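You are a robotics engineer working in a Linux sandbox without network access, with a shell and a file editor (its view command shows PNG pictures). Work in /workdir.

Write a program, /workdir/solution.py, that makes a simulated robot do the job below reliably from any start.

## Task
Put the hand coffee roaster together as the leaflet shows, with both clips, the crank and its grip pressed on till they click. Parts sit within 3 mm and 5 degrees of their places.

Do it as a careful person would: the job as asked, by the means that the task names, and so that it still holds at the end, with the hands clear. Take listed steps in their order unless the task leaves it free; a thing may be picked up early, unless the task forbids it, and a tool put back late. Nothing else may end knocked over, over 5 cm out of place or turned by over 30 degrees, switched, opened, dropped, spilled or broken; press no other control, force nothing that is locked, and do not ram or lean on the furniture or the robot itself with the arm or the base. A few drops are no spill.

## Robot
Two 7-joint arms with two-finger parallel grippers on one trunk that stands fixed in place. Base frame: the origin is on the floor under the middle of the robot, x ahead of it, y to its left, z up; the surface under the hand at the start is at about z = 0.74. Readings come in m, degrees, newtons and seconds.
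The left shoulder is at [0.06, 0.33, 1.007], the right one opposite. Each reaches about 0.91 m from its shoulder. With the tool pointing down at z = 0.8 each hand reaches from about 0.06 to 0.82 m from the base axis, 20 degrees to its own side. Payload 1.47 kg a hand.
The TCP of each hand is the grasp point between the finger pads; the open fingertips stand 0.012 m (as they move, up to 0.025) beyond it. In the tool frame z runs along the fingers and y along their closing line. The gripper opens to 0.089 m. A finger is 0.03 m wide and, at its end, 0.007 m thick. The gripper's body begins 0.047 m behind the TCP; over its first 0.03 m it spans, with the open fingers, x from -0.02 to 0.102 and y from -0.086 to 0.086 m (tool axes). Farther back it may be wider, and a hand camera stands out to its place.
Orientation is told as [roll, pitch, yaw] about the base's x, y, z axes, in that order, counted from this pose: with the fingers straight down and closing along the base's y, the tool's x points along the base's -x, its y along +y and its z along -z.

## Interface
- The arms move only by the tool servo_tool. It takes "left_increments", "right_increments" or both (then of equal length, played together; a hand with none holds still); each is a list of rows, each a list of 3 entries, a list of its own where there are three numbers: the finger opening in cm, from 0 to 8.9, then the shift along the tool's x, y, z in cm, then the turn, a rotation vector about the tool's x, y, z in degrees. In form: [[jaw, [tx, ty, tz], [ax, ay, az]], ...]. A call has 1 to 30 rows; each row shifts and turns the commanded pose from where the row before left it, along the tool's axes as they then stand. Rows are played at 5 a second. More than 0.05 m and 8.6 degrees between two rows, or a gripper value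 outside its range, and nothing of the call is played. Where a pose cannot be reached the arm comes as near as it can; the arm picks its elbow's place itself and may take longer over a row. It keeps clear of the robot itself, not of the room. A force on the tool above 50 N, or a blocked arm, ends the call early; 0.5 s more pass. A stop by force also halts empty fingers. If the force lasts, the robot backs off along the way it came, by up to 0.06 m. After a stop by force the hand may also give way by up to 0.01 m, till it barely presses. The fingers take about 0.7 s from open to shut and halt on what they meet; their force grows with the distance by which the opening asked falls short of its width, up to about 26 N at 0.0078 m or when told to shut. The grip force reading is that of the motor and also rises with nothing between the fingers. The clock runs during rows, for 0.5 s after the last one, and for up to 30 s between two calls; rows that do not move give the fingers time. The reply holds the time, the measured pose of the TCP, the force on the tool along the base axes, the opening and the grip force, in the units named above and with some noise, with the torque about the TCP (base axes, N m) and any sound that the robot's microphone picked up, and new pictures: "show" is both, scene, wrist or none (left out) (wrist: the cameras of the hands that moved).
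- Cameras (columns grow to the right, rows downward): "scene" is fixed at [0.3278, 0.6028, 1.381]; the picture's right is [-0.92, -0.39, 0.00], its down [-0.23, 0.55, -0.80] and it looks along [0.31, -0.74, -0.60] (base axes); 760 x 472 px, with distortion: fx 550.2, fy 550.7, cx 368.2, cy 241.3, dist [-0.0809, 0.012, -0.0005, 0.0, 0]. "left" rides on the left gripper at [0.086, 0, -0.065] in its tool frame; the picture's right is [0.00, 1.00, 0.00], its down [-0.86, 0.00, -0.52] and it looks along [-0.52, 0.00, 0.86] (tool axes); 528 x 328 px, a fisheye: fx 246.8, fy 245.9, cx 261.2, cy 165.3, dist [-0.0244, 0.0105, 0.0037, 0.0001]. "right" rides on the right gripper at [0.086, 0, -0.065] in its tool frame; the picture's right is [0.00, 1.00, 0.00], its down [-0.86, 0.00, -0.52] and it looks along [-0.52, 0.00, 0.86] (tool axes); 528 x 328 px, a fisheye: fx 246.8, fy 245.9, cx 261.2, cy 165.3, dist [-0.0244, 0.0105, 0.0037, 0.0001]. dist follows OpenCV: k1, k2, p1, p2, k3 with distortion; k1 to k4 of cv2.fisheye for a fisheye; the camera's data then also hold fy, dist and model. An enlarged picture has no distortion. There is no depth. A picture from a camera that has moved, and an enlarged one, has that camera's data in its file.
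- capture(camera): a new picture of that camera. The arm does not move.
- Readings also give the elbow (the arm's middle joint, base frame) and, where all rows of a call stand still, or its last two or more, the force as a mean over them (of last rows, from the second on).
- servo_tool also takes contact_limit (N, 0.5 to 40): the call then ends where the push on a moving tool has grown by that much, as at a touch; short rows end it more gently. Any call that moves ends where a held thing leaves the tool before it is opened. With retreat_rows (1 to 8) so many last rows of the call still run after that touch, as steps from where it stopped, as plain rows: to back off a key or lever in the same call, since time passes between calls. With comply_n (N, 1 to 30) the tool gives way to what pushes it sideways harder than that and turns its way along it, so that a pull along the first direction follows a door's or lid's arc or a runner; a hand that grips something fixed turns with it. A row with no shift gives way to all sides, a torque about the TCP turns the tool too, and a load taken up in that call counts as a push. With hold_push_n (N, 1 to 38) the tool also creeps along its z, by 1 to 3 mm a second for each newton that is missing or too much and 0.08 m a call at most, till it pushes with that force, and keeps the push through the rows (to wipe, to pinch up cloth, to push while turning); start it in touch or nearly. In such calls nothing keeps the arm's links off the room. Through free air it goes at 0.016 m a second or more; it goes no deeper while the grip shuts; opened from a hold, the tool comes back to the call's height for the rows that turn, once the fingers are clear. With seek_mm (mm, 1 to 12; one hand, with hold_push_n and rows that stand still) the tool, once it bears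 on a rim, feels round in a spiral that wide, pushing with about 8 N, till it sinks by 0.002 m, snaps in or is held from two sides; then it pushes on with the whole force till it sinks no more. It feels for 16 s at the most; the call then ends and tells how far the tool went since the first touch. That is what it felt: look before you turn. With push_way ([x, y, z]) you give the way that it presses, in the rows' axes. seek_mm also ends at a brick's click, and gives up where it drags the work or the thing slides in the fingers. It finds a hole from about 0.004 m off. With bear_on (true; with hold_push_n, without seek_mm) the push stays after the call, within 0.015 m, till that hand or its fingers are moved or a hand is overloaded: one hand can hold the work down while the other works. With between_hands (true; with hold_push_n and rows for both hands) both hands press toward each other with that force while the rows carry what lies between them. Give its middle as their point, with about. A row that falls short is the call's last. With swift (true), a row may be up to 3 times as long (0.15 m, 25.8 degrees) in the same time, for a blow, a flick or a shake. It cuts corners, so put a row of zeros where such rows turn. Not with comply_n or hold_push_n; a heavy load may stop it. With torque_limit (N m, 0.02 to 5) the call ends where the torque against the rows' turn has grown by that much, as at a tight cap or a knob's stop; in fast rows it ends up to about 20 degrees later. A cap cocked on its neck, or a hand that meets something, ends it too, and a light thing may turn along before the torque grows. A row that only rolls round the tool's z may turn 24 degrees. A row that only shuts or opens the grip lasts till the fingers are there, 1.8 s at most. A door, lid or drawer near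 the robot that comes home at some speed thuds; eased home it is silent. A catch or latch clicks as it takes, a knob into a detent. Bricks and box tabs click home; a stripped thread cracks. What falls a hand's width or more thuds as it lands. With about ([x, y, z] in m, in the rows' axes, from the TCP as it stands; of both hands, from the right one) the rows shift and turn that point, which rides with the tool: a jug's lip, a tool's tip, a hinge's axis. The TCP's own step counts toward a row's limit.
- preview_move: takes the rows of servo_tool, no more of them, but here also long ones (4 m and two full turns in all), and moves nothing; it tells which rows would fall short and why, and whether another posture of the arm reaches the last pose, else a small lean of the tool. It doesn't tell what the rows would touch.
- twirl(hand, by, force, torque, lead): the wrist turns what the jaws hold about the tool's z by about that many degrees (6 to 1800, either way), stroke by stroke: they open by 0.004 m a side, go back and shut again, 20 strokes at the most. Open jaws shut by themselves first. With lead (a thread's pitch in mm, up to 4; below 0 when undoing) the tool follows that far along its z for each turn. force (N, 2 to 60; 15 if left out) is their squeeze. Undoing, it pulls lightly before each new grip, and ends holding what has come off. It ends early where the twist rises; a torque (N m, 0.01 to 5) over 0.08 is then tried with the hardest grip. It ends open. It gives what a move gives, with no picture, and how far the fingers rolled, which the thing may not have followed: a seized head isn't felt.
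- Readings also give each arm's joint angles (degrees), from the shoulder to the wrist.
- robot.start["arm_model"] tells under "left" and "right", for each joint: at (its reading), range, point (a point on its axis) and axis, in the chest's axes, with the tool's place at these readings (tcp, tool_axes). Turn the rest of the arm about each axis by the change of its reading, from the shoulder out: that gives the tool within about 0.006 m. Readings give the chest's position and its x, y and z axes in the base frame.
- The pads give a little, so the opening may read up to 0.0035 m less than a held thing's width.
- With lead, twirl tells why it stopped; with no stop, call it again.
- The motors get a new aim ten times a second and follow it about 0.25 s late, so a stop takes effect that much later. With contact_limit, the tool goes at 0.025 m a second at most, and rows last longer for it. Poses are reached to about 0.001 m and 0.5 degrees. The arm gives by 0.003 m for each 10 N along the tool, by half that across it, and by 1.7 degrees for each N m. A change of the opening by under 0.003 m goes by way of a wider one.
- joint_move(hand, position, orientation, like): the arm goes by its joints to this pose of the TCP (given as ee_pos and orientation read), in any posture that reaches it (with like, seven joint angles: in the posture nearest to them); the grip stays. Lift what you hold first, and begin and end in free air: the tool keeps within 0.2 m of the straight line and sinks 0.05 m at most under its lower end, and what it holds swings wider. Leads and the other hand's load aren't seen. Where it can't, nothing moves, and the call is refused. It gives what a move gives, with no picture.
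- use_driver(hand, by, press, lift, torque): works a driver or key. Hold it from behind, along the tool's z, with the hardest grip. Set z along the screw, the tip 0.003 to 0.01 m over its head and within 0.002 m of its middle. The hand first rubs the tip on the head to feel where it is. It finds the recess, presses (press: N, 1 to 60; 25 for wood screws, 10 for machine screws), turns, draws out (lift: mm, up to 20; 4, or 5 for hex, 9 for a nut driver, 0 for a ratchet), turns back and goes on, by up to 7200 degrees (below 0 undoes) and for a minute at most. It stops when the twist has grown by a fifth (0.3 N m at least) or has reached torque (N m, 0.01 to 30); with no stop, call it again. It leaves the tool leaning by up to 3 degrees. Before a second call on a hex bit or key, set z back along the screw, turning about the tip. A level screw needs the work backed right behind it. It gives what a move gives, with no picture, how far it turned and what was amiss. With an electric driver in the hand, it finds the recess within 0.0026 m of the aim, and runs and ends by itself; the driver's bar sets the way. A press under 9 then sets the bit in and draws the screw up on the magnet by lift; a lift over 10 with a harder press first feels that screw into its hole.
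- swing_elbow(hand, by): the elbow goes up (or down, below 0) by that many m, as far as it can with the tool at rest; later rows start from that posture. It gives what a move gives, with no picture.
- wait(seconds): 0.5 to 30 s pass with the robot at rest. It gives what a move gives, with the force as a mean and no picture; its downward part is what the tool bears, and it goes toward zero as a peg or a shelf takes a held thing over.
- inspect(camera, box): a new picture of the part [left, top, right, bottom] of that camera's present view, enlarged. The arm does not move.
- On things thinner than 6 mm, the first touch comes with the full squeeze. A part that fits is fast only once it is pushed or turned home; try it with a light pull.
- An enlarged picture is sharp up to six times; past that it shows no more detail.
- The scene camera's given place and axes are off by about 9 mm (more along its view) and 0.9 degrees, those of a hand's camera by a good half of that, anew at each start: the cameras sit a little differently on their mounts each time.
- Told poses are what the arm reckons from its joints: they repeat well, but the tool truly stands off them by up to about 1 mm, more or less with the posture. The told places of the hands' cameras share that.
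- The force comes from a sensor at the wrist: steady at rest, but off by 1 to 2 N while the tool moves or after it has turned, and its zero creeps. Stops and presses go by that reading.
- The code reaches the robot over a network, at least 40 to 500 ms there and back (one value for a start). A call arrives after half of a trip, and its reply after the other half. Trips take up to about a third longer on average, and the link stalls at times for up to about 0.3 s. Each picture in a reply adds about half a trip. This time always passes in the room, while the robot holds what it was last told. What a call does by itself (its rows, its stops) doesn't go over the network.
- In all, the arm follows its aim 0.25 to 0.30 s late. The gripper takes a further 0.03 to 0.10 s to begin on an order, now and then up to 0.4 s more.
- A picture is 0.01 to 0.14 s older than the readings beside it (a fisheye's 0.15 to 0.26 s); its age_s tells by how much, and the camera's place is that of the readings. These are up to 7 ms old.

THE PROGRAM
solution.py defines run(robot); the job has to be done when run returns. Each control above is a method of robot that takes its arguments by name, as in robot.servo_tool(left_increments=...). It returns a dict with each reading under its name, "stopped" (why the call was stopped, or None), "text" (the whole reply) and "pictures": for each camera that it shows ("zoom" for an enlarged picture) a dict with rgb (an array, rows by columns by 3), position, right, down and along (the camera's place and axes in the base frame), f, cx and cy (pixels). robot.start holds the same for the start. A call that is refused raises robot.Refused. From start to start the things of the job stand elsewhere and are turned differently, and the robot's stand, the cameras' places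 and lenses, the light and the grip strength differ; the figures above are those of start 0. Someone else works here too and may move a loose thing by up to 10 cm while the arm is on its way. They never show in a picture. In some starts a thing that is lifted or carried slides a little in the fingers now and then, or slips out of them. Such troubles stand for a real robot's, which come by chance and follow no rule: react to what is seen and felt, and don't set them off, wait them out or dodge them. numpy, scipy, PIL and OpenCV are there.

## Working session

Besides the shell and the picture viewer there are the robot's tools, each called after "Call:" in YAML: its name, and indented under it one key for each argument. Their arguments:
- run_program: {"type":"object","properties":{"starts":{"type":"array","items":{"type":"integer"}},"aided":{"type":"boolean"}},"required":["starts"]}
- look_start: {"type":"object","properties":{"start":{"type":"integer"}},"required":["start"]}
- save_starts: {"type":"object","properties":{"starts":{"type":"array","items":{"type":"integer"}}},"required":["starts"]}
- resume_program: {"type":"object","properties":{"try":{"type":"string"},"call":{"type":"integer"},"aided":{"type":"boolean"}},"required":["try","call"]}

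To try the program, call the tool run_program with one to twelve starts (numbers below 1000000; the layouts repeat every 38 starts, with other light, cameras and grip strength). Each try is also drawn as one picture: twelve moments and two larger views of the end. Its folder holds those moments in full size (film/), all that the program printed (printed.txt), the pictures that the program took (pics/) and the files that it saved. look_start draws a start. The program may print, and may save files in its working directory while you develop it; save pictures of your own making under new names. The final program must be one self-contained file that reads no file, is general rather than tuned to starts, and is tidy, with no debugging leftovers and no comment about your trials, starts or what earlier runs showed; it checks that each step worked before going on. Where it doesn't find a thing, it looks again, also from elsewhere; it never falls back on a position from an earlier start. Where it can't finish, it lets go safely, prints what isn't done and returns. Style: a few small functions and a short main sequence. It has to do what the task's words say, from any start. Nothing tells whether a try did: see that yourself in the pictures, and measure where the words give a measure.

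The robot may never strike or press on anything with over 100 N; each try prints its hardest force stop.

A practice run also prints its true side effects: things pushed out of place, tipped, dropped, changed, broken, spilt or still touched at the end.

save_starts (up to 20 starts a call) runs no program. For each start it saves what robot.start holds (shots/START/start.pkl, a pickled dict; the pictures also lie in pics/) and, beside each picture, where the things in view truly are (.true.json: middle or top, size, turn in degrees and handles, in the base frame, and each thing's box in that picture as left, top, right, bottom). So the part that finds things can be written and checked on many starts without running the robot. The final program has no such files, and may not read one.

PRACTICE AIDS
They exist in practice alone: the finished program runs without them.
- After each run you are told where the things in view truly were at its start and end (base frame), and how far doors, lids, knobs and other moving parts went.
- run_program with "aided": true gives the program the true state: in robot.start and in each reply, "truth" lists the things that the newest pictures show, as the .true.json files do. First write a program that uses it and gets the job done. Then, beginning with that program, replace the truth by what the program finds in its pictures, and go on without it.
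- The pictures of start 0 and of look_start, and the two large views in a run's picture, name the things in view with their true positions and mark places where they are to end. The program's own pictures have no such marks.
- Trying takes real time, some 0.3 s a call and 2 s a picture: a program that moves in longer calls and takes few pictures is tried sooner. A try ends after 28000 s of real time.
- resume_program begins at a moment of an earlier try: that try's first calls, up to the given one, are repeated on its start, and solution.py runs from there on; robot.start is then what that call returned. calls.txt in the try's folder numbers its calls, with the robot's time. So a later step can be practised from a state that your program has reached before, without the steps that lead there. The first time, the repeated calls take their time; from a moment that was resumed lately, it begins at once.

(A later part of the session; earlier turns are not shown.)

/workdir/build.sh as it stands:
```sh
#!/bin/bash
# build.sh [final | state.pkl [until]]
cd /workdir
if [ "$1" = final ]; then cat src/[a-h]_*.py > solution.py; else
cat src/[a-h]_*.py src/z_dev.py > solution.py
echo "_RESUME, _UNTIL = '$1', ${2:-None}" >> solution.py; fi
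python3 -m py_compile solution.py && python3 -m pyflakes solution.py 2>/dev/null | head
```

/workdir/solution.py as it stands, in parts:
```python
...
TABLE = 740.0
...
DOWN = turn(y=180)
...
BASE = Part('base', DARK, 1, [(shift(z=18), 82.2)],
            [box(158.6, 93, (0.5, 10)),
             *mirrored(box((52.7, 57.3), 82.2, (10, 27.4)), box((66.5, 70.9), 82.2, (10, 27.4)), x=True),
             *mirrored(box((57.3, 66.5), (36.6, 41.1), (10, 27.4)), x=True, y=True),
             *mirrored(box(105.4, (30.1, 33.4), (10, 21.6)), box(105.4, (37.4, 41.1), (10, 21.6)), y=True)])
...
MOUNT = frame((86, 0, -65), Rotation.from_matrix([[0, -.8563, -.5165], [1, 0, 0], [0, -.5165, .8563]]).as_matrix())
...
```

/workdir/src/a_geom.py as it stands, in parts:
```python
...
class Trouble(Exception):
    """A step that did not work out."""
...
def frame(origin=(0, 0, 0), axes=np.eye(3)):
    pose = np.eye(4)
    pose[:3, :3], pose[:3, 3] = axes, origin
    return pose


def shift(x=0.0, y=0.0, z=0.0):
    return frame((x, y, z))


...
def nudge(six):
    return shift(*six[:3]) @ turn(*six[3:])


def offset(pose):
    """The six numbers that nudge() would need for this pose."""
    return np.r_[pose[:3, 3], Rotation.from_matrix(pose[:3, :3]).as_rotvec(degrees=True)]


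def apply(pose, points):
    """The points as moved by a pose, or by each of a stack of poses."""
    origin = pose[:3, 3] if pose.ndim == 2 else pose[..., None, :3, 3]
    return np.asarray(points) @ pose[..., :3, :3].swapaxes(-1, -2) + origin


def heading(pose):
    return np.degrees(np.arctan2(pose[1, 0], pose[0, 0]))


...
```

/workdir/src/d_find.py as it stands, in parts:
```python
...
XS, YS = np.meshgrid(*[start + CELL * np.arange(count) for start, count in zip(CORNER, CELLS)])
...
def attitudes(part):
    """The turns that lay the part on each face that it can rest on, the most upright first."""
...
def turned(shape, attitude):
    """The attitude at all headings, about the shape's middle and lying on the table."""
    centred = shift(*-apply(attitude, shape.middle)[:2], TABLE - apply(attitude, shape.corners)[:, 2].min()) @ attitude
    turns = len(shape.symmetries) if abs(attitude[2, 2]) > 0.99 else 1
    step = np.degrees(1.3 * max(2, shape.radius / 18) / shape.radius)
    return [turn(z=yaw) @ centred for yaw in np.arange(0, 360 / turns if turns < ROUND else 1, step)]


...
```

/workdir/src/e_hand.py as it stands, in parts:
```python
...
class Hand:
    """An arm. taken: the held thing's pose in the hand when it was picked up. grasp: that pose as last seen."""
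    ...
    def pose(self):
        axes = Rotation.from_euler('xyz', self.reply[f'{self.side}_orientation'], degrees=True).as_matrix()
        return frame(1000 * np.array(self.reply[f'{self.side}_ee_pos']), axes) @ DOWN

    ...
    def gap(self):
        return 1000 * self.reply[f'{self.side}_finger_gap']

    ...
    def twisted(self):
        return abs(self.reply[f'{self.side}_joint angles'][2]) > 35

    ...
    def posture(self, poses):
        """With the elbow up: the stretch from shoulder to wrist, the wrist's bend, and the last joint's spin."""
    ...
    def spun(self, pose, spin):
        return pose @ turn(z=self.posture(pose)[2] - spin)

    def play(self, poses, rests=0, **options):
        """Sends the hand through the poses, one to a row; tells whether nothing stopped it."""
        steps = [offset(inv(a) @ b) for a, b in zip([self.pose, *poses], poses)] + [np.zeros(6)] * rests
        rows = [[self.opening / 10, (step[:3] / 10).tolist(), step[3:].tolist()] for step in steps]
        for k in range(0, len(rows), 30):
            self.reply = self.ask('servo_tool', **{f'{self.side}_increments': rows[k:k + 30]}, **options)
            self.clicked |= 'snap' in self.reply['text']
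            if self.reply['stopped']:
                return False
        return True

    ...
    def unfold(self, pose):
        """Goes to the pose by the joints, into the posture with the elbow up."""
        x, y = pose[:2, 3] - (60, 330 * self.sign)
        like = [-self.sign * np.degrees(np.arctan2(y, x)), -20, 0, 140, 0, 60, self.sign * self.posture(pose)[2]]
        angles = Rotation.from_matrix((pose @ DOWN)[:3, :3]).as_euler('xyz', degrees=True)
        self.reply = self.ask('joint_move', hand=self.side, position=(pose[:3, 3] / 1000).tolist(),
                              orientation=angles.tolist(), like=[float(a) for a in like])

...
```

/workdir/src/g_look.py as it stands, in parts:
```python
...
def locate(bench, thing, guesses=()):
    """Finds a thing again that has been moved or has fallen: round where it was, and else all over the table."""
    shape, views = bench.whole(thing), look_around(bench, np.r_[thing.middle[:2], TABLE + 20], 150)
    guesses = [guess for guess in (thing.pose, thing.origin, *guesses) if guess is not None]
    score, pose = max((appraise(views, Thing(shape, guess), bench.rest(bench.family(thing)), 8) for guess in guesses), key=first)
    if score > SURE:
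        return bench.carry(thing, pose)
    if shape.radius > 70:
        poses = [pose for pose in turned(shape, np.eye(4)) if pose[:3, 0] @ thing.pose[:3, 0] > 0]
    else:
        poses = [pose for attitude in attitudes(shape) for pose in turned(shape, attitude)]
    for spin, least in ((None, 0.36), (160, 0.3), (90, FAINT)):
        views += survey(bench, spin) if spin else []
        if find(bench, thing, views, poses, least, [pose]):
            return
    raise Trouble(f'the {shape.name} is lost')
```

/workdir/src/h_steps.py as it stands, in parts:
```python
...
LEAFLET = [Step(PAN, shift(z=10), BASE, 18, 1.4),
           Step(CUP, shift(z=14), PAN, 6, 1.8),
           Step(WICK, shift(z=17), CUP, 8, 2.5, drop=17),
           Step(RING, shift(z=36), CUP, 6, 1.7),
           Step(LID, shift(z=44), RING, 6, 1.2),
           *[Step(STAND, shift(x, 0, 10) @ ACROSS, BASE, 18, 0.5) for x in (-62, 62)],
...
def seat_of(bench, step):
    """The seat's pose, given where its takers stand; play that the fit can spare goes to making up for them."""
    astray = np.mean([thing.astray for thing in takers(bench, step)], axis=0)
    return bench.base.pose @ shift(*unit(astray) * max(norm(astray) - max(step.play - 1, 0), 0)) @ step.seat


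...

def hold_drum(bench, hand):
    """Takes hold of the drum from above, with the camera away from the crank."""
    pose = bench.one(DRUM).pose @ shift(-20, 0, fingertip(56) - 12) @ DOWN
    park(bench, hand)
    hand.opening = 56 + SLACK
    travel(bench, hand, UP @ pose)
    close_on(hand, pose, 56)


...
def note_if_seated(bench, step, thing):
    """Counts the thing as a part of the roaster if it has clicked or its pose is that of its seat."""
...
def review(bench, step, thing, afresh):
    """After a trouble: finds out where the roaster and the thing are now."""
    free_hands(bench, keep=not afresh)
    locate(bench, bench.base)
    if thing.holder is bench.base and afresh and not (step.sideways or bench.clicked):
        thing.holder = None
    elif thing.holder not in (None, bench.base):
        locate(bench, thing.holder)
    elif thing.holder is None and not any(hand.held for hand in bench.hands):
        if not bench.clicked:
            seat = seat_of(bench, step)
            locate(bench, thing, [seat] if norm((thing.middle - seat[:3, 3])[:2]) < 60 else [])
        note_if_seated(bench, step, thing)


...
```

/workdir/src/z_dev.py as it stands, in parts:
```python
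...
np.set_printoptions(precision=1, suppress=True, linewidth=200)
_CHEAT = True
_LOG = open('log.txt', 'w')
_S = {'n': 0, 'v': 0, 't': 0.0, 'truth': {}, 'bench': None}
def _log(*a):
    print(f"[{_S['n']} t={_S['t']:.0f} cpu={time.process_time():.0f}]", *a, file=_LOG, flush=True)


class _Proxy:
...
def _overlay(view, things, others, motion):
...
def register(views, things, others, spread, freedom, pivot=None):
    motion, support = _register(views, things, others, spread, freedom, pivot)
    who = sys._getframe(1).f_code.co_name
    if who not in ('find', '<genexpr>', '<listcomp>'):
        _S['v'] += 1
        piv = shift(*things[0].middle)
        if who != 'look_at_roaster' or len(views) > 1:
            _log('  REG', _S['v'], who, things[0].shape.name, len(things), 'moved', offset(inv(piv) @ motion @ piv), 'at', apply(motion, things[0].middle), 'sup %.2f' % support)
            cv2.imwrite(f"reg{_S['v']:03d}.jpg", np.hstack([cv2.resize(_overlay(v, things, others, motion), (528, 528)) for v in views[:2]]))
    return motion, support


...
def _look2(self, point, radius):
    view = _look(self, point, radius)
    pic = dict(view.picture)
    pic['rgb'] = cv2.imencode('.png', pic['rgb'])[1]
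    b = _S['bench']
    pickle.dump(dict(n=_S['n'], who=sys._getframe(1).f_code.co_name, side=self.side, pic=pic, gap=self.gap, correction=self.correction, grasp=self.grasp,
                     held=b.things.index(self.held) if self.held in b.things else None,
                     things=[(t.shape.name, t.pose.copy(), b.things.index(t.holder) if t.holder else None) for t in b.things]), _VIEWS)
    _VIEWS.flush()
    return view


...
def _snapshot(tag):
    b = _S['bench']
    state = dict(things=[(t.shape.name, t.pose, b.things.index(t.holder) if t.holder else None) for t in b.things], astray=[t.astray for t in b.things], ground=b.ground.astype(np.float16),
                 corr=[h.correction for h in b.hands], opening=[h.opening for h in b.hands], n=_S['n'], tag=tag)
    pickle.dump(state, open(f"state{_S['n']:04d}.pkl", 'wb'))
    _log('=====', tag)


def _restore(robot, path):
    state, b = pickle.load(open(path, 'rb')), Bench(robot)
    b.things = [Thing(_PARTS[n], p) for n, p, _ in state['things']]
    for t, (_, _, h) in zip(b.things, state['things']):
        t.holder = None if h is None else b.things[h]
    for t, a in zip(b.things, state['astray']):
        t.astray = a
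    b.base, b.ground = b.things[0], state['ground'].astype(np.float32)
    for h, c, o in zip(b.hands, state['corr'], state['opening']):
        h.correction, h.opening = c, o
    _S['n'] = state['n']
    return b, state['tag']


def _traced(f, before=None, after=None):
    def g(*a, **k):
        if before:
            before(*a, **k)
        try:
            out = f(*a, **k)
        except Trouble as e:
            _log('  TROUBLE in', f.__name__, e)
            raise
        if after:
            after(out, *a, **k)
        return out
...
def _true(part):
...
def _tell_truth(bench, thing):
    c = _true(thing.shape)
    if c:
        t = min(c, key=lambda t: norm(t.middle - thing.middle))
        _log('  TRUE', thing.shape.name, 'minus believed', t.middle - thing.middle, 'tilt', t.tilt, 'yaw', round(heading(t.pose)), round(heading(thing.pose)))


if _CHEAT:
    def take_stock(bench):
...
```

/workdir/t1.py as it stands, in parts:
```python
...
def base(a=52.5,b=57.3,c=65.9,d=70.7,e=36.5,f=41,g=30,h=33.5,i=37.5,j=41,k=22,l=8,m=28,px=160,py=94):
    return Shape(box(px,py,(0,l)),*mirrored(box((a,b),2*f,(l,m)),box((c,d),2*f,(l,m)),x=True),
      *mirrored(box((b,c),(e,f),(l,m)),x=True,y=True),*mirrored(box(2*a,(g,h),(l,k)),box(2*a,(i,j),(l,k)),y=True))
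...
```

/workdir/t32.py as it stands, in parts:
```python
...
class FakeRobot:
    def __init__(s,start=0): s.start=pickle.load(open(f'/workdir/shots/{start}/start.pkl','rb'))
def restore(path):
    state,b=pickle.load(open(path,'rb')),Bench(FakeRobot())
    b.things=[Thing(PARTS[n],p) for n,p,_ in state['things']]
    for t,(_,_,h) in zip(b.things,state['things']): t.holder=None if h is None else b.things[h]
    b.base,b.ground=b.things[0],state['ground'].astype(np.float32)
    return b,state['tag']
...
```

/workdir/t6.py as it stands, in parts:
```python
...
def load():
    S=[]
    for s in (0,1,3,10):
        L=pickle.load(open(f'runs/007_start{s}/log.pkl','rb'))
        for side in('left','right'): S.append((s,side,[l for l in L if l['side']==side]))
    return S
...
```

```bash
cd /workdir && python3 - <<'EOF'
def sub(path, old, new, count=1):
    s = open(path).read()
    assert old in s, (path, old)
    open(path, 'w').write(s.replace(old, new, count))
sub('src/h_steps.py', '''    if thing.holder is bench.base and afresh and not (step.sideways or bench.clicked):
        thing.holder = None
    elif thing.holder not in (None, bench.base):
        locate(bench, thing.holder)
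    elif thing.holder is None and not any(hand.held for hand in bench.hands):
        if not bench.clicked:
            seat = seat_of(bench, step)
            locate(bench, thing, [seat] if norm((thing.middle - seat[:3, 3])[:2]) < 60 else [])
        note_if_seated(bench, step, thing)
''', '''    if thing.holder is bench.base:
        thing.holder = None if afresh and not (step.sideways or bench.clicked) else bench.base
    elif thing.holder and not afresh:
        locate(bench, thing.holder)
    elif not any(hand.held for hand in bench.hands):
        thing.holder, seat = None, seat_of(bench, step)
        if not bench.clicked:
            locate(bench, thing, [seat] if norm((thing.middle - seat[:3, 3])[:2]) < 60 else [])
        note_if_seated(bench, step, thing)
''')
s = open('src/z_dev.py').read()
head = s[:s.index("if _CHEAT:")].replace("_CHEAT = True\n", "")
head = head.replace('''    if who not in ('find', '<genexpr>', '<listcomp>'):
        _S['v'] += 1
        piv = shift(*things[0].middle)
        if who != 'look_at_roaster' or len(views) > 1:
''', '''    if who in ('align', 'check_seated', 'centre_drum', 'calibrate_on_base') or who == 'tie' and len(views) > 1:
        _S['v'] += 1
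        piv = shift(*things[0].middle)
        if views:
''')
head = head.replace("ground=b.ground.astype(np.float16),", "ground=b.ground.astype(np.float16), table=b.table,")
head = head.replace("b.base, b.ground = b.things[0], state['ground'].astype(np.float32)", "b.base, b.ground, b.table = b.one(BASE), state['ground'].astype(np.float32), state['table']")
head = head.replace('''        try:
            out = f(*a, **k)
        except Trouble as e:
            _log('  TROUBLE in', f.__name__, e)
            raise
''', '''        out = f(*a, **k)
''')
head = head.replace("held=b.things.index(self.held) if self.held in b.things else None,", "held=b.things.index(self.held) if self.held in b.things else None, truth=_S['now'],")
tail = '''def _trouble(self, text):
    Exception.__init__(self, text)
    _log('  TROUBLE', '<'.join(f.name for f in traceback.extract_stack()[-2:-7:-1] if f.name != 'g'), ':', text)
    print(_S['n'], text)


Trouble.__init__ = _trouble
_appraise = appraise


def appraise(views, thing, others, reach=3):
    score, pose = _appraise(views, thing, others, reach)
    who = [f.name for f in traceback.extract_stack()[-2:-6:-1] if f.name[0] != '<' and f.name != 'g'][0]
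    if who != 'find' or len(views) < 4 or score > 0.27:
        _S['v'] += 1
        _log('  APP', _S['v'], who, thing.shape.name, len(views), 'views %.2f at' % score, apply(pose, thing.shape.middle), 'up %.2f' % pose[2, 2], 'moved', apply(pose, thing.shape.middle) - thing.middle)
        if 0 < len(views) < 4:
            cv2.imwrite(f"reg{_S['v']:03d}.jpg", np.hstack([cv2.resize(_overlay(v, [thing], others, pose @ inv(thing.pose)), (528, 528)) for v in views[:2]]))
    return score, pose


check_seated = _traced(check_seated, None, lambda o, b, h, s, t: _log('  astray', t.astray))
insert = _traced(insert, None, lambda o, b, h, s: _log('  inserted; short %.1f' % o, 'clicked', h.clicked))
align = _traced(align, None, lambda o, b, h, s: _log('  GOAL', o[:3, 3], offset(o @ DOWN)[3:], 'slide', offset(h.grasp @ inv(h.taken))))
locate = _traced(locate, lambda b, t, *a: _log('  LOCATE', t.shape.name, t.middle, 'true', [(c.middle, c.tilt) for c in _true(t.shape)]), lambda o, b, t, *a: _tell_truth(b, t))
relay = _traced(relay, lambda b, t, *a: _log('  RELAY', t.shape.name), lambda o, b, t, *a: _tell_truth(b, t))
fit_part = _traced(fit_part, None, lambda o, b, s, t, a: _tell_truth(b, t))
do_step = _traced(do_step, lambda b, s, *a: _snapshot(([i for i, x in enumerate(LEAFLET) if x is s][0], s.part.name)))
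take_stock = _traced(take_stock, None, lambda o, b: [(_log('  stock', t.shape.name, t.middle, round(heading(t.pose))), _tell_truth(b, t)) for t in b.things])
set_up_base = _traced(set_up_base, None, lambda o, b, a: _log('  corr', [offset(h.correction).round(2).tolist() for h in b.hands], 'base', b.base.pose[:3, 3], heading(b.base.pose)))
pick_up = _traced(pick_up, lambda b, t, c: _log('  plan', t.shape.name, c.hand.side, 'w', c.width, 'grasp', offset(inv(c.grasp) @ DOWN), 'posture', np.array(c.hand.posture(c.pick))))
_run = run


def run(robot):
    robot = _Proxy(robot)
    try:
        if _RESUME:
            bench, (k, _) = _restore(robot, _RESUME)
            for step in LEAFLET[k:_UNTIL]:
                do_step(bench, step)
        else:
            _run(robot)
    except Exception:
        print(traceback.format_exc()[-900:])
    finally:
        pickle.dump(_S['truth'], open('truth.pkl', 'wb'))
        pickle.dump(_S.get('calls'), open('calls.pkl', 'wb'))
        _log('END')
'''
open('src/z_dev.py', 'w').write(head + tail)
EOF
./build.sh; cat t32.py; cat t35.py | head -40; cat judge.py lg.sh
```

```text
exec(open('dev2.py').read())
class FakeRobot:
    def __init__(s,start=0): s.start=pickle.load(open(f'/workdir/shots/{start}/start.pkl','rb'))
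def restore(path):
    state,b=pickle.load(open(path,'rb')),Bench(FakeRobot())
    b.things=[Thing(PARTS[n],p) for n,p,_ in state['things']]
    for t,(_,_,h) in zip(b.things,state['things']): t.holder=None if h is None else b.things[h]
    b.base,b.ground=b.things[0],state['ground'].astype(np.float32)
    return b,state['tag']
def show(bench,path='/workdir/v/a.png'):
    h=bench.heights([]);im=cv2.applyColorMap(np.clip((h-740)*2,0,255).astype(np.uint8),cv2.COLORMAP_JET)
    for t in bench.things:
        c=cells_at(t.middle);cv2.putText(im,t.shape.name[:5],(int(c[0])+8,int(c[1])),0,.4,(255,255,255))
    return im
if __name__=='__main__':
    ims=[]
    for run,k in (('011_start18',12),('011_start4',13)):
        b,tag=restore(sorted(glob.glob(f'runs/{run}/state*.pkl'))[k]);ims.append(show(b))
        thing=min((t for t in b.things if t.shape is CLIP and t.holder is not b.base),key=lambda t:t.middle[0])
        print(tag,thing.middle,heading(thing.pose),b.base.pose[:3,3],heading(b.base.pose))
        heights=b.heights([thing]);maps=[(m,widened(heights,m)) for m in (1.5,4.5,9,18)]
        for w,poses,costs in grasps(CLIP):
            end=(thing.pose@CLIP.symmetries)[:,None]@poses;c=crowding(end,w,SLACK,maps)
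            print(w,len(poses),'free',np.isfinite(c).sum(),[np.isfinite(c+h.strain(end)).sum() for h in b.hands])
    grid(ims,2)
from t19 import *
RUN={s:sorted(glob.glob(f'runs/0[01][019]_start{s}'))[-1][5:] for s in range(20)}
def mosaic(V):
    acc=np.zeros((*CELLS[::-1],3));w=np.zeros(CELLS[::-1])
    for v in V:
        tone,shown=charted(v,v.tone),charted(v,1-v.mask(v.limbs));d=np.hypot(XS-v.eye[0],YS-v.eye[1]);k=(shown>.99)*np.exp(-d/15)
        acc+=(np.exp(tone)-25)*k[...,None];w+=k
    return (acc/np.maximum(w,1e-30)[...,None]).clip(0,255).astype(np.uint8)[...,::-1].copy()
if __name__=='__main__':
    ims=[]
    for s in range(20):
        V=survey_views(RUN[s]);t=time.time();h=leaflet_slopes(warmths(V,[]));im=mosaic(V)
        im[cv2.morphologyEx((h>0).astype(np.uint8),cv2.MORPH_GRADIENT,np.ones((2,2)))>0]=(0,0,255)
        im=im[:,280:].copy();cv2.putText(im,str(s),(5,25),0,.9,(255,255,255),2);ims.append(cv2.resize(im,None,fx=.7,fy=.7,interpolation=cv2.INTER_AREA))
    print(time.time()-t)
    grid(ims,10)
import pickle,sys,glob,numpy as np
# judge.py run-prefix : final true offsets of each part from its place (aided runs)
NOM={'chaff pan':[(0,0,21)],'brass burner cup':[(0,0,28)],'felt wick pad':[(0,0,25.5)],'black flame ring':[(0,0,43)],'snuffer lid':[(0,0,54.5)],
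'red drum stand':[(62,0,66),(-62,0,66)],'copper wind shield':[(0,35.4,36),(0,-35.4,36)],'brass bearing block':[(62,0,106),(-62,0,106)],'pierced steel drum':[(9.5,0,107)],
'black keeper clip':[(62,0,122.5),(-62,0,122.5)],'roaster crank':[(92,0,89)]}
def last(T,k): n=T[k][-1][0];return [x for x in T[k] if x[0]==n]
for d in sorted(glob.glob(f'/workdir/runs/{sys.argv[1]}_start*'),key=lambda d:int(d.split('start')[-1])):
    try: T=pickle.load(open(d+'/truth.pkl','rb'))
    except Exception: continue
    row=[]
    for k,ps in NOM.items():
        for n,c,y,t in last(T,k) if k in T else []:
            b=[x for x in T['iron roaster base'] if x[0]<=n][-1];a=np.radians(b[2]);v=1000*(np.array(c)-b[1])
            r=np.array([v[0]*np.cos(a)+v[1]*np.sin(a),-v[0]*np.sin(a)+v[1]*np.cos(a),1000*c[2]-740]);e=min((r-p for p in ps),key=np.linalg.norm)
            row.append(f"{k.split()[-1][:5]} {np.linalg.norm(e):.1f}"+('!' if np.linalg.norm(e)>2.5 else ''))
    print(d.split('start')[-1].rjust(2),' '.join(row))
#!/bin/bash
# lg.sh run from to : compact log
awk -v a=$2 -v b=$3 '{n=substr($1,2)+0} n>=a && n<=b' /workdir/runs/$1/log.txt | sed -e 's/ cpu=[0-9]*//' -e "s/'push_way.*]}/}/" -e 's/the force on the tool changed by as much as was asked/touch/' -e 's/  */ /g' -e 's/\[ /[/g' -e "s/'contact_limit'/cl/" | (if [ -z "$Q" ]; then sed "s@ q \[[^]]*\]@@"; else cat; fi) | cut -c1-${W:-190}
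```

Call:
run_program:
  starts: [14,4,2]
  aided: true

```text
start 14: the program ran to its end; ended at 48 s after 27 calls; force stops 0; side effects: none; picture: runs/012_start14/film.png
truly, at the start (base frame, m): iron roaster base middle [0.548, -0.015, 0.754], turned -95.0 degrees; chaff pan middle [0.626, -0.271, 0.751], turned 99.0 degrees; brass burner cup middle [0.385, 0.098, 0.754], turned 56.0 degrees; felt wick pad middle [0.651, 0.031, 0.748], turned -101.0 degrees; black flame ring middle [0.448, -0.106, 0.747], turned 3.0 degrees; snuffer lid middle [0.488, 0.147, 0.751], turned 42.0 degrees; copper wind shield middle [0.578, 0.184, 0.772], turned -102.0 degrees; red drum stand middle [0.652, 0.168, 0.802], turned -102.0 degrees; brass bearing block middle [0.4, -0.007, 0.748], turned 70.0 degrees; copper wind shield middle [0.615, 0.176, 0.772], turned -102.0 degrees; red drum stand middle [0.689, 0.16, 0.802], turned -102.0 degrees; brass bearing block middle [0.381, -0.226, 0.748], turned 14.0 degrees; pierced steel drum middle [0.733, -0.242, 0.773], turned -179.0 degrees; black keeper clip middle [0.426, -0.186, 0.749], turned -177.0 degrees; black keeper clip middle [0.491, -0.19, 0.749], turned -112.0 degrees; roaster crank middle [0.679, -0.115, 0.753], turned 177.0 degrees
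truly, at the end (base frame, m): iron roaster base middle [0.548, -0.015, 0.754], turned -95.0 degrees; chaff pan middle [0.626, -0.271, 0.751], turned 99.0 degrees; brass burner cup middle [0.385, 0.098, 0.754], turned 56.0 degrees; felt wick pad middle [0.651, 0.031, 0.748], turned -101.0 degrees; black flame ring middle [0.448, -0.106, 0.747], turned 3.0 degrees; snuffer lid middle [0.488, 0.147, 0.751], turned 42.0 degrees; copper wind shield middle [0.578, 0.184, 0.772], turned -102.0 degrees; red drum stand middle [0.652, 0.168, 0.802], turned -102.0 degrees; brass bearing block middle [0.4, -0.007, 0.748], turned 70.0 degrees; copper wind shield middle [0.615, 0.176, 0.772], turned -102.0 degrees; red drum stand middle [0.689, 0.16, 0.802], turned -102.0 degrees; brass bearing block middle [0.381, -0.226, 0.748], turned 14.0 degrees; pierced steel drum middle [0.733, -0.242, 0.773], turned -179.0 degrees; black keeper clip middle [0.426, -0.186, 0.749], turned -177.0 degrees; black keeper clip middle [0.491, -0.19, 0.749], turned -112.0 degrees; roaster crank middle [0.679, -0.115, 0.753], turned 177.0 degrees
lution.py", line 1124, in take_stock
    if find(bench, thing, views, turned(bench.whole(thing), np.eye(4)), least):
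       ~~~~^^^^^^^^^^^^^^^^^^^^^^^^^^^^^^^^^^^^^^^^^^^^^^^^^^^^^^^^^^^^^^^^^^^
  File "solution.py", line 1103, in find
    sighted = sightings(views, shape, poses, others, bench.table & (distances(others) > 6))
  File "solution.py", line 609, in sightings
    sums = sum(votes(shape, poses, xs, ys, *seen) for seen in seeing)
  File "solution.py", line 609, in <genexpr>
    sums = sum(votes(shape, poses, xs, ys, *seen) for seen in seeing)
               ~~~~~^^^^^^^^^^^^^^^^^^^^^^^^^^^^^
  File "solution.py", line 585, in votes
    middles = apply(poses, shape.middle[None])
  File "solution.py", line 55, in apply
    origin = pose[:3, 3] if pose.ndim == 2 else pose[..., None, :3, 3]
                            ^^^^^^^^^
AttributeError: 'list' object has no attribute 'ndim'

start 4: the program ran to its end; ended at 59 s after 27 calls; force stops 0; side effects: none; picture: runs/012_start4/film.png
truly, at the start (base frame, m): iron roaster base middle [0.475, 0.122, 0.754], turned -180.0 degrees; chaff pan middle [0.669, -0.043, 0.751], turned -77.0 degrees; brass burner cup middle [0.765, 0.297, 0.754], turned -111.0 degrees; felt wick pad middle [0.622, 0.179, 0.748], turned 84.0 degrees; black flame ring middle [0.497, 0.276, 0.747], turned -103.0 degrees; snuffer lid middle [0.509, -0.021, 0.751], turned 32.0 degrees; copper wind shield middle [0.688, 0.19, 0.772], turned -90.0 degrees; red drum stand middle [0.764, 0.19, 0.802], turned -90.0 degrees; brass bearing block middle [0.577, 0.012, 0.748], turned -28.0 degrees; copper wind shield middle [0.726, 0.19, 0.772], turned -90.0 degrees; red drum stand middle [0.802, 0.19, 0.802], turned -90.0 degrees; brass bearing block middle [0.524, -0.204, 0.748], turned 174.0 degrees; pierced steel drum middle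 [0.746, -0.213, 0.773], turned -149.0 degrees; black keeper clip middle [0.779, 0.049, 0.749], turned 140.0 degrees; black keeper clip middle [0.644, -0.152, 0.749], turned 67.0 degrees; roaster crank middle [0.503, 0.039, 0.753], turned -13.0 degrees
truly, at the end (base frame, m): iron roaster base middle [0.475, 0.122, 0.754], turned -180.0 degrees; chaff pan middle [0.669, -0.043, 0.751], turned -77.0 degrees; brass burner cup middle [0.765, 0.297, 0.754], turned -111.0 degrees; felt wick pad middle [0.622, 0.179, 0.748], turned 84.0 degrees; black flame ring middle [0.497, 0.276, 0.747], turned -103.0 degrees; snuffer lid middle [0.509, -0.021, 0.751], turned 32.0 degrees; copper wind shield middle [0.688, 0.19, 0.772], turned -90.0 degrees; red drum stand middle [0.764, 0.19, 0.802], turned -90.0 degrees; brass bearing block middle [0.577, 0.012, 0.748], turned -28.0 degrees; copper wind shield middle [0.726, 0.19, 0.772], turned -90.0 degrees; red drum stand middle [0.802, 0.19, 0.802], turned -90.0 degrees; brass bearing block middle [0.524, -0.204, 0.748], turned 174.0 degrees; pierced steel drum middle [0.746, -0.213, 0.773], turned -149.0 degrees; black keeper clip middle [0.779, 0.049, 0.749], turned 140.0 degrees; black keeper clip middle [0.644, -0.152, 0.749], turned 67.0 degrees; roaster crank middle [0.503, 0.039, 0.753], turned -13.0 degrees
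lution.py", line 1124, in take_stock
    if find(bench, thing, views, turned(bench.whole(thing), np.eye(4)), least):
       ~~~~^^^^^^^^^^^^^^^^^^^^^^^^^^^^^^^^^^^^^^^^^^^^^^^^^^^^^^^^^^^^^^^^^^^
  File "solution.py", line 1103, in find
    sighted = sightings(views, shape, poses, others, bench.table & (distances(others) > 6))
  File "solution.py", line 609, in sightings
    sums = sum(votes(shape, poses, xs, ys, *seen) for seen in seeing)
  File "solution.py", line 609, in <genexpr>
    sums = sum(votes(shape, poses, xs, ys, *seen) for seen in seeing)
               ~~~~~^^^^^^^^^^^^^^^^^^^^^^^^^^^^^
  File "solution.py", line 585, in votes
    middles = apply(poses, shape.middle[None])
  File "solution.py", line 55, in apply
    origin = pose[:3, 3] if pose.ndim == 2 else pose[..., None, :3, 3]
                            ^^^^^^^^^
AttributeError: 'list' object has no attribute 'ndim'

start 2: the program ran to its end; ended at 53 s after 27 calls; force stops 0; side effects: none; picture: runs/012_start2/film.png
truly, at the start (base frame, m): iron roaster base middle [0.633, 0.041, 0.754], turned 177.0 degrees; chaff pan middle [0.794, -0.005, 0.751], turned -12.0 degrees; brass burner cup middle [0.493, 0.057, 0.754], turned -175.0 degrees; felt wick pad middle [0.692, 0.127, 0.748], turned 79.0 degrees; black flame ring middle [0.511, 0.323, 0.747], turned 36.0 degrees; snuffer lid middle [0.587, 0.331, 0.751], turned 86.0 degrees; copper wind shield middle [0.643, 0.24, 0.772], turned -98.0 degrees; red drum stand middle [0.718, 0.229, 0.802], turned -98.0 degrees; brass bearing block middle [0.499, 0.202, 0.748], turned -19.0 degrees; copper wind shield middle [0.68, 0.234, 0.772], turned -98.0 degrees; red drum stand middle [0.756, 0.223, 0.802], turned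 -98.0 degrees; brass bearing block middle [0.699, -0.151, 0.748], turned -119.0 degrees; pierced steel drum middle [0.791, -0.159, 0.773], turned 158.0 degrees; black keeper clip middle [0.579, -0.171, 0.749], turned 53.0 degrees; black keeper clip middle [0.44, -0.137, 0.749], turned -3.0 degrees; roaster crank middle [0.666, -0.1, 0.753], turned -176.0 degrees
truly, at the end (base frame, m): iron roaster base middle [0.633, 0.041, 0.754], turned 177.0 degrees; chaff pan middle [0.794, -0.005, 0.751], turned -12.0 degrees; brass burner cup middle [0.493, 0.057, 0.754], turned -175.0 degrees; felt wick pad middle [0.692, 0.127, 0.748], turned 79.0 degrees; black flame ring middle [0.511, 0.323, 0.747], turned 36.0 degrees; snuffer lid middle [0.587, 0.331, 0.751], turned 86.0 degrees; copper wind shield middle [0.643, 0.24, 0.772], turned -98.0 degrees; red drum stand middle [0.718, 0.229, 0.802], turned -98.0 degrees; brass bearing block middle [0.499, 0.202, 0.748], turned -19.0 degrees; copper wind shield middle [0.68, 0.234, 0.772], turned -98.0 degrees; red drum stand middle [0.756, 0.223, 0.802], turned -98.0 degrees; brass bearing block middle [0.699, -0.151, 0.748], turned -119.0 degrees; pierced steel drum middle [0.791, -0.159, 0.773], turned 158.0 degrees; black keeper clip middle [0.579, -0.171, 0.749], turned 53.0 degrees; black keeper clip middle [0.44, -0.137, 0.749], turned -3.0 degrees; roaster crank middle [0.666, -0.1, 0.753], turned -176.0 degrees
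lution.py", line 1124, in take_stock
    if find(bench, thing, views, turned(bench.whole(thing), np.eye(4)), least):
       ~~~~^^^^^^^^^^^^^^^^^^^^^^^^^^^^^^^^^^^^^^^^^^^^^^^^^^^^^^^^^^^^^^^^^^^
  File "solution.py", line 1103, in find
    sighted = sightings(views, shape, poses, others, bench.table & (distances(others) > 6))
  File "solution.py", line 609, in sightings
    sums = sum(votes(shape, poses, xs, ys, *seen) for seen in seeing)
  File "solution.py", line 609, in <genexpr>
    sums = sum(votes(shape, poses, xs, ys, *seen) for seen in seeing)
               ~~~~~^^^^^^^^^^^^^^^^^^^^^^^^^^^^^
  File "solution.py", line 585, in votes
    middles = apply(poses, shape.middle[None])
  File "solution.py", line 55, in apply
    origin = pose[:3, 3] if pose.ndim == 2 else pose[..., None, :3, 3]
                            ^^^^^^^^^
AttributeError: 'list' object has no attribute 'ndim'
```

```bash
cd /workdir && sed -i 's/    return \[turn(z=yaw) @ centred for yaw in np.arange(0, 360 \/ turns if turns < ROUND else 1, step)\]/    return np.array([turn(z=yaw) @ centred for yaw in np.arange(0, 360 \/ turns if turns < ROUND else 1, step)])/' src/d_find.py && python3 - <<'EOF'
def sub(path, old, new, count=1):
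    s = open(path).read()
    assert old in s, (path, old)
    open(path, 'w').write(s.replace(old, new, count))
sub('/workdir/src/g_look.py', '''    if shape.radius > 70:
        poses = [pose for pose in turned(shape, np.eye(4)) if pose[:3, 0] @ thing.pose[:3, 0] > 0]
    else:
        poses = [pose for attitude in attitudes(shape) for pose in turned(shape, attitude)]
''', '''    if shape.radius > 70:
        poses = turned(shape, np.eye(4))
        poses = poses[poses[:, :3, 0] @ thing.pose[:3, 0] > 0]
    else:
        poses = np.concatenate([turned(shape, attitude) for attitude in attitudes(shape)])
''')
EOF
cat > mock.py <<'EOF'
# kinematic mock with stubbed vision: finds Python errors and planning dead ends
exec(open('t32.py').read().split("if __name__")[0])
import sys,random,traceback
class Mock:
    class Refused(Exception): pass
    def __init__(s,start=0):
        s.start=pickle.load(open(f'/workdir/shots/{start}/start.pkl','rb'));s.r=dict(s.start);s.bench=None;s.n=0
        s.p={h:Hand(s,h).pose for h in('left','right')}
        s.noise=np.random.randint(100,110,(132,132,3)).astype(np.uint8)
    def reply(s,text=''):
        s.n+=1
        for h,p in s.p.items():
            s.r[h+'_ee_pos']=(p[:3,3]/1000).tolist();s.r[h+'_orientation']=Rotation.from_matrix((p@DOWN)[:3,:3]).as_euler('xyz',degrees=True).tolist()
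        s.r['text']=text;s.r['stopped']=None;return dict(s.r)
    def servo_tool(s,**k):
        for i,h in enumerate(('left','right')):
            for jaw,t,a in k.get(h+'_increments',[]):
                assert norm(t)<5.01 and norm(a)<8.6,(t,a)
                s.p[h]=s.p[h]@nudge(np.r_[10*np.array(t),a]);s.r[h+'_finger_gap']=(jaw/100 or s.bench.hands[i].width/1000)
        who=[f.name for f in traceback.extract_stack()]
        return s.reply('snap' if 'press' in who and 'hold_drum' not in who and random.random()<(.3 if 'tap' in who else .07) else '')
    def joint_move(s,hand,position,orientation,like):
        s.p[hand]=frame(1000*np.array(position),Rotation.from_euler('xyz',orientation,degrees=True).as_matrix())@DOWN;s.r[hand+'_joint angles']=like;return s.reply()
    def inspect(s,camera,box):
        c=s.p[camera]@MOUNT
        return dict(pictures=dict(zoom=dict(rgb=s.noise,f=80,cx=66,cy=66,position=c[:3,3]/1000,right=c[:3,0],down=c[:3,1],along=c[:3,2])))
P=0
def register(views,things,others,spread,freedom,pivot=None): return np.eye(4),(.8 if random.random()>P else .1)
def appraise(views,thing,others,reach=3): return (.6 if random.random()>P else .1),thing.pose
_ti=Exception.__init__
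def _t(self,x): _ti(self,x);print('   T:',x)
Trouble.__init__=_t
def setup(run,k=0):
    b,tag=restore(sorted(glob.glob(f'runs/{run}/state*.pkl'))[k]);m=Mock();m.bench=b;b.hands=[Hand(m,h) for h in('left','right')]
    b.table=(XS>300)&(YS>-400)&(b.ground<TABLE+60)
    for h in b.hands: h.unfold(h.spun(shift(310,420*h.sign,1000)@DOWN,-120*h.sign))
    return b,m
if __name__=='__main__':
    P=float(sys.argv[1])
    for run in sys.argv[2:]:
        b,m=setup(run);t=time.time()
        for step in LEAFLET:
            if any(x.shape is step.part for x in b.things):
                do_step(b,step);print(step.part.name,m.n,'%.0f'%(time.time()-t),end='; ',flush=True)
        print()
EOF
export OMP_NUM_THREADS=1 OPENBLAS_NUM_THREADS=1; (timeout 400 python3 mock.py 0 011_start4 2>&1 | tail -20 | cut -c1-600) & (timeout 400 python3 mock.py 0.03 011_start18 2>&1 | tail -40| cut -c1-300); wait
```

```text
chaff pan 16 3; burner cup 32 6; wick 49 9; flame ring 64 12; snuffer lid 80 14; stand 95 16; stand 110 18; wind shield 125 21; wind shield 141 22; bearing block 158 23; bearing block 173 25; drum 189 31; clip 220 33; clip 264 42; crank 311 49; grip 349 53; 
chaff pan 16 2; burner cup 32 6; wick 47 9; flame ring 62 13; snuffer lid 77 14;    T: the stand is not seen in its seat
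stand 113 18; stand 128 20;    T: the wind shield is not seen in its seat
wind shield 165 24; wind shield 180 25; bearing block 195 27; bearing block 210 28;    T: the drum is not seen in its seat
drum 232 36; clip 258 38; clip 275 39; crank 309 43; 
```

```bash
cd /workdir && ./build.sh
```

```text
(no output)
```

Call:
run_program:
  starts: [14,4]
  aided: true

```text
start 14: the program ran to its end; ended at 1435 s after 667 calls; force stops 0; side effects: none; picture: runs/013_start14/film.png
truly, at the start (base frame, m): iron roaster base middle [0.548, -0.015, 0.754], turned -95.0 degrees; chaff pan middle [0.626, -0.271, 0.751], turned 99.0 degrees; brass burner cup middle [0.385, 0.098, 0.754], turned 56.0 degrees; felt wick pad middle [0.651, 0.031, 0.748], turned -101.0 degrees; black flame ring middle [0.448, -0.106, 0.747], turned 3.0 degrees; snuffer lid middle [0.488, 0.147, 0.751], turned 42.0 degrees; copper wind shield middle [0.578, 0.184, 0.772], turned -102.0 degrees; red drum stand middle [0.652, 0.168, 0.802], turned -102.0 degrees; brass bearing block middle [0.4, -0.007, 0.748], turned 70.0 degrees; copper wind shield middle [0.615, 0.176, 0.772], turned -102.0 degrees; red drum stand middle [0.689, 0.16, 0.802], turned -102.0 degrees; brass bearing block middle [0.381, -0.226, 0.748], turned 14.0 degrees; pierced steel drum middle [0.733, -0.242, 0.773], turned -179.0 degrees; black keeper clip middle [0.426, -0.186, 0.749], turned -177.0 degrees; black keeper clip middle [0.491, -0.19, 0.749], turned -112.0 degrees; roaster crank middle [0.679, -0.115, 0.753], turned 177.0 degrees
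truly, at the end (base frame, m): iron roaster base middle [0.548, -0.015, 0.754], turned -95.0 degrees; chaff pan middle [0.549, -0.014, 0.761], turned 85.0 degrees; brass burner cup middle [0.55, -0.014, 0.768], turned 95.0 degrees; felt wick pad middle [0.549, -0.015, 0.766], turned -106.0 degrees; black flame ring middle [0.549, -0.014, 0.783], turned 12.0 degrees; snuffer lid middle [0.55, -0.014, 0.794], turned 21.0 degrees; copper wind shield middle [0.584, -0.018, 0.776], turned 85.0 degrees; red drum stand middle [0.553, 0.048, 0.806], turned 175.0 degrees; brass bearing block middle [0.543, -0.077, 0.846], turned -5.0 degrees; copper wind shield middle [0.513, -0.012, 0.776], turned 85.0 degrees; red drum stand middle [0.543, -0.077, 0.806], turned -5.0 degrees; brass bearing block middle [0.553, 0.048, 0.846], turned -4.0 degrees; pierced steel drum middle [0.548, -0.022, 0.847], turned 175.0 degrees; black keeper clip middle [0.553, 0.048, 0.863], turned 175.0 degrees; black keeper clip middle [0.543, -0.077, 0.863], turned -6.0 degrees; roaster crank middle [0.541, -0.105, 0.829], turned 105.0 degrees
341 the wind shield stops 14 mm short of its seat

start 4: the program ran to its end; ended at 1708 s after 650 calls; force stops 0; side effects: none; picture: runs/013_start4/film.png
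truly, at the start (base frame, m): iron roaster base middle [0.475, 0.122, 0.754], turned -180.0 degrees; chaff pan middle [0.669, -0.043, 0.751], turned -77.0 degrees; brass burner cup middle [0.765, 0.297, 0.754], turned -111.0 degrees; felt wick pad middle [0.622, 0.179, 0.748], turned 84.0 degrees; black flame ring middle [0.497, 0.276, 0.747], turned -103.0 degrees; snuffer lid middle [0.509, -0.021, 0.751], turned 32.0 degrees; copper wind shield middle [0.688, 0.19, 0.772], turned -90.0 degrees; red drum stand middle [0.764, 0.19, 0.802], turned -90.0 degrees; brass bearing block middle [0.577, 0.012, 0.748], turned -28.0 degrees; copper wind shield middle [0.726, 0.19, 0.772], turned -90.0 degrees; red drum stand middle [0.802, 0.19, 0.802], turned -90.0 degrees; brass bearing block middle [0.524, -0.204, 0.748], turned 174.0 degrees; pierced steel drum middle [0.746, -0.213, 0.773], turned -149.0 degrees; black keeper clip middle [0.779, 0.049, 0.749], turned 140.0 degrees; black keeper clip middle [0.644, -0.152, 0.749], turned 67.0 degrees; roaster crank middle [0.503, 0.039, 0.753], turned -13.0 degrees
truly, at the end (base frame, m): iron roaster base middle [0.421, -0.07, 0.754], turned -90.0 degrees; chaff pan middle [0.421, -0.07, 0.761], turned -90.0 degrees; brass burner cup middle [0.421, -0.07, 0.768], turned 174.0 degrees; felt wick pad middle [0.42, -0.069, 0.766], turned 57.0 degrees; black flame ring middle [0.421, -0.07, 0.783], turned -147.0 degrees; snuffer lid middle [0.422, -0.07, 0.794], turned 16.0 degrees; copper wind shield middle [0.457, -0.07, 0.776], turned -90.0 degrees; red drum stand middle [0.421, -0.008, 0.806], turned -180.0 degrees; brass bearing block middle [0.422, -0.132, 0.846], turned 0.0 degrees; copper wind shield middle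 [0.386, -0.071, 0.776], turned -90.0 degrees; red drum stand middle [0.422, -0.132, 0.806], turned -180.0 degrees; brass bearing block middle [0.421, -0.007, 0.846], turned -180.0 degrees; pierced steel drum middle [0.421, -0.078, 0.847], turned -180.0 degrees; black keeper clip middle [0.422, -0.132, 0.863], turned -179.0 degrees; black keeper clip middle [0.421, -0.008, 0.863], turned -180.0 degrees; roaster crank middle [0.421, -0.161, 0.829], turned 25.0 degrees
```

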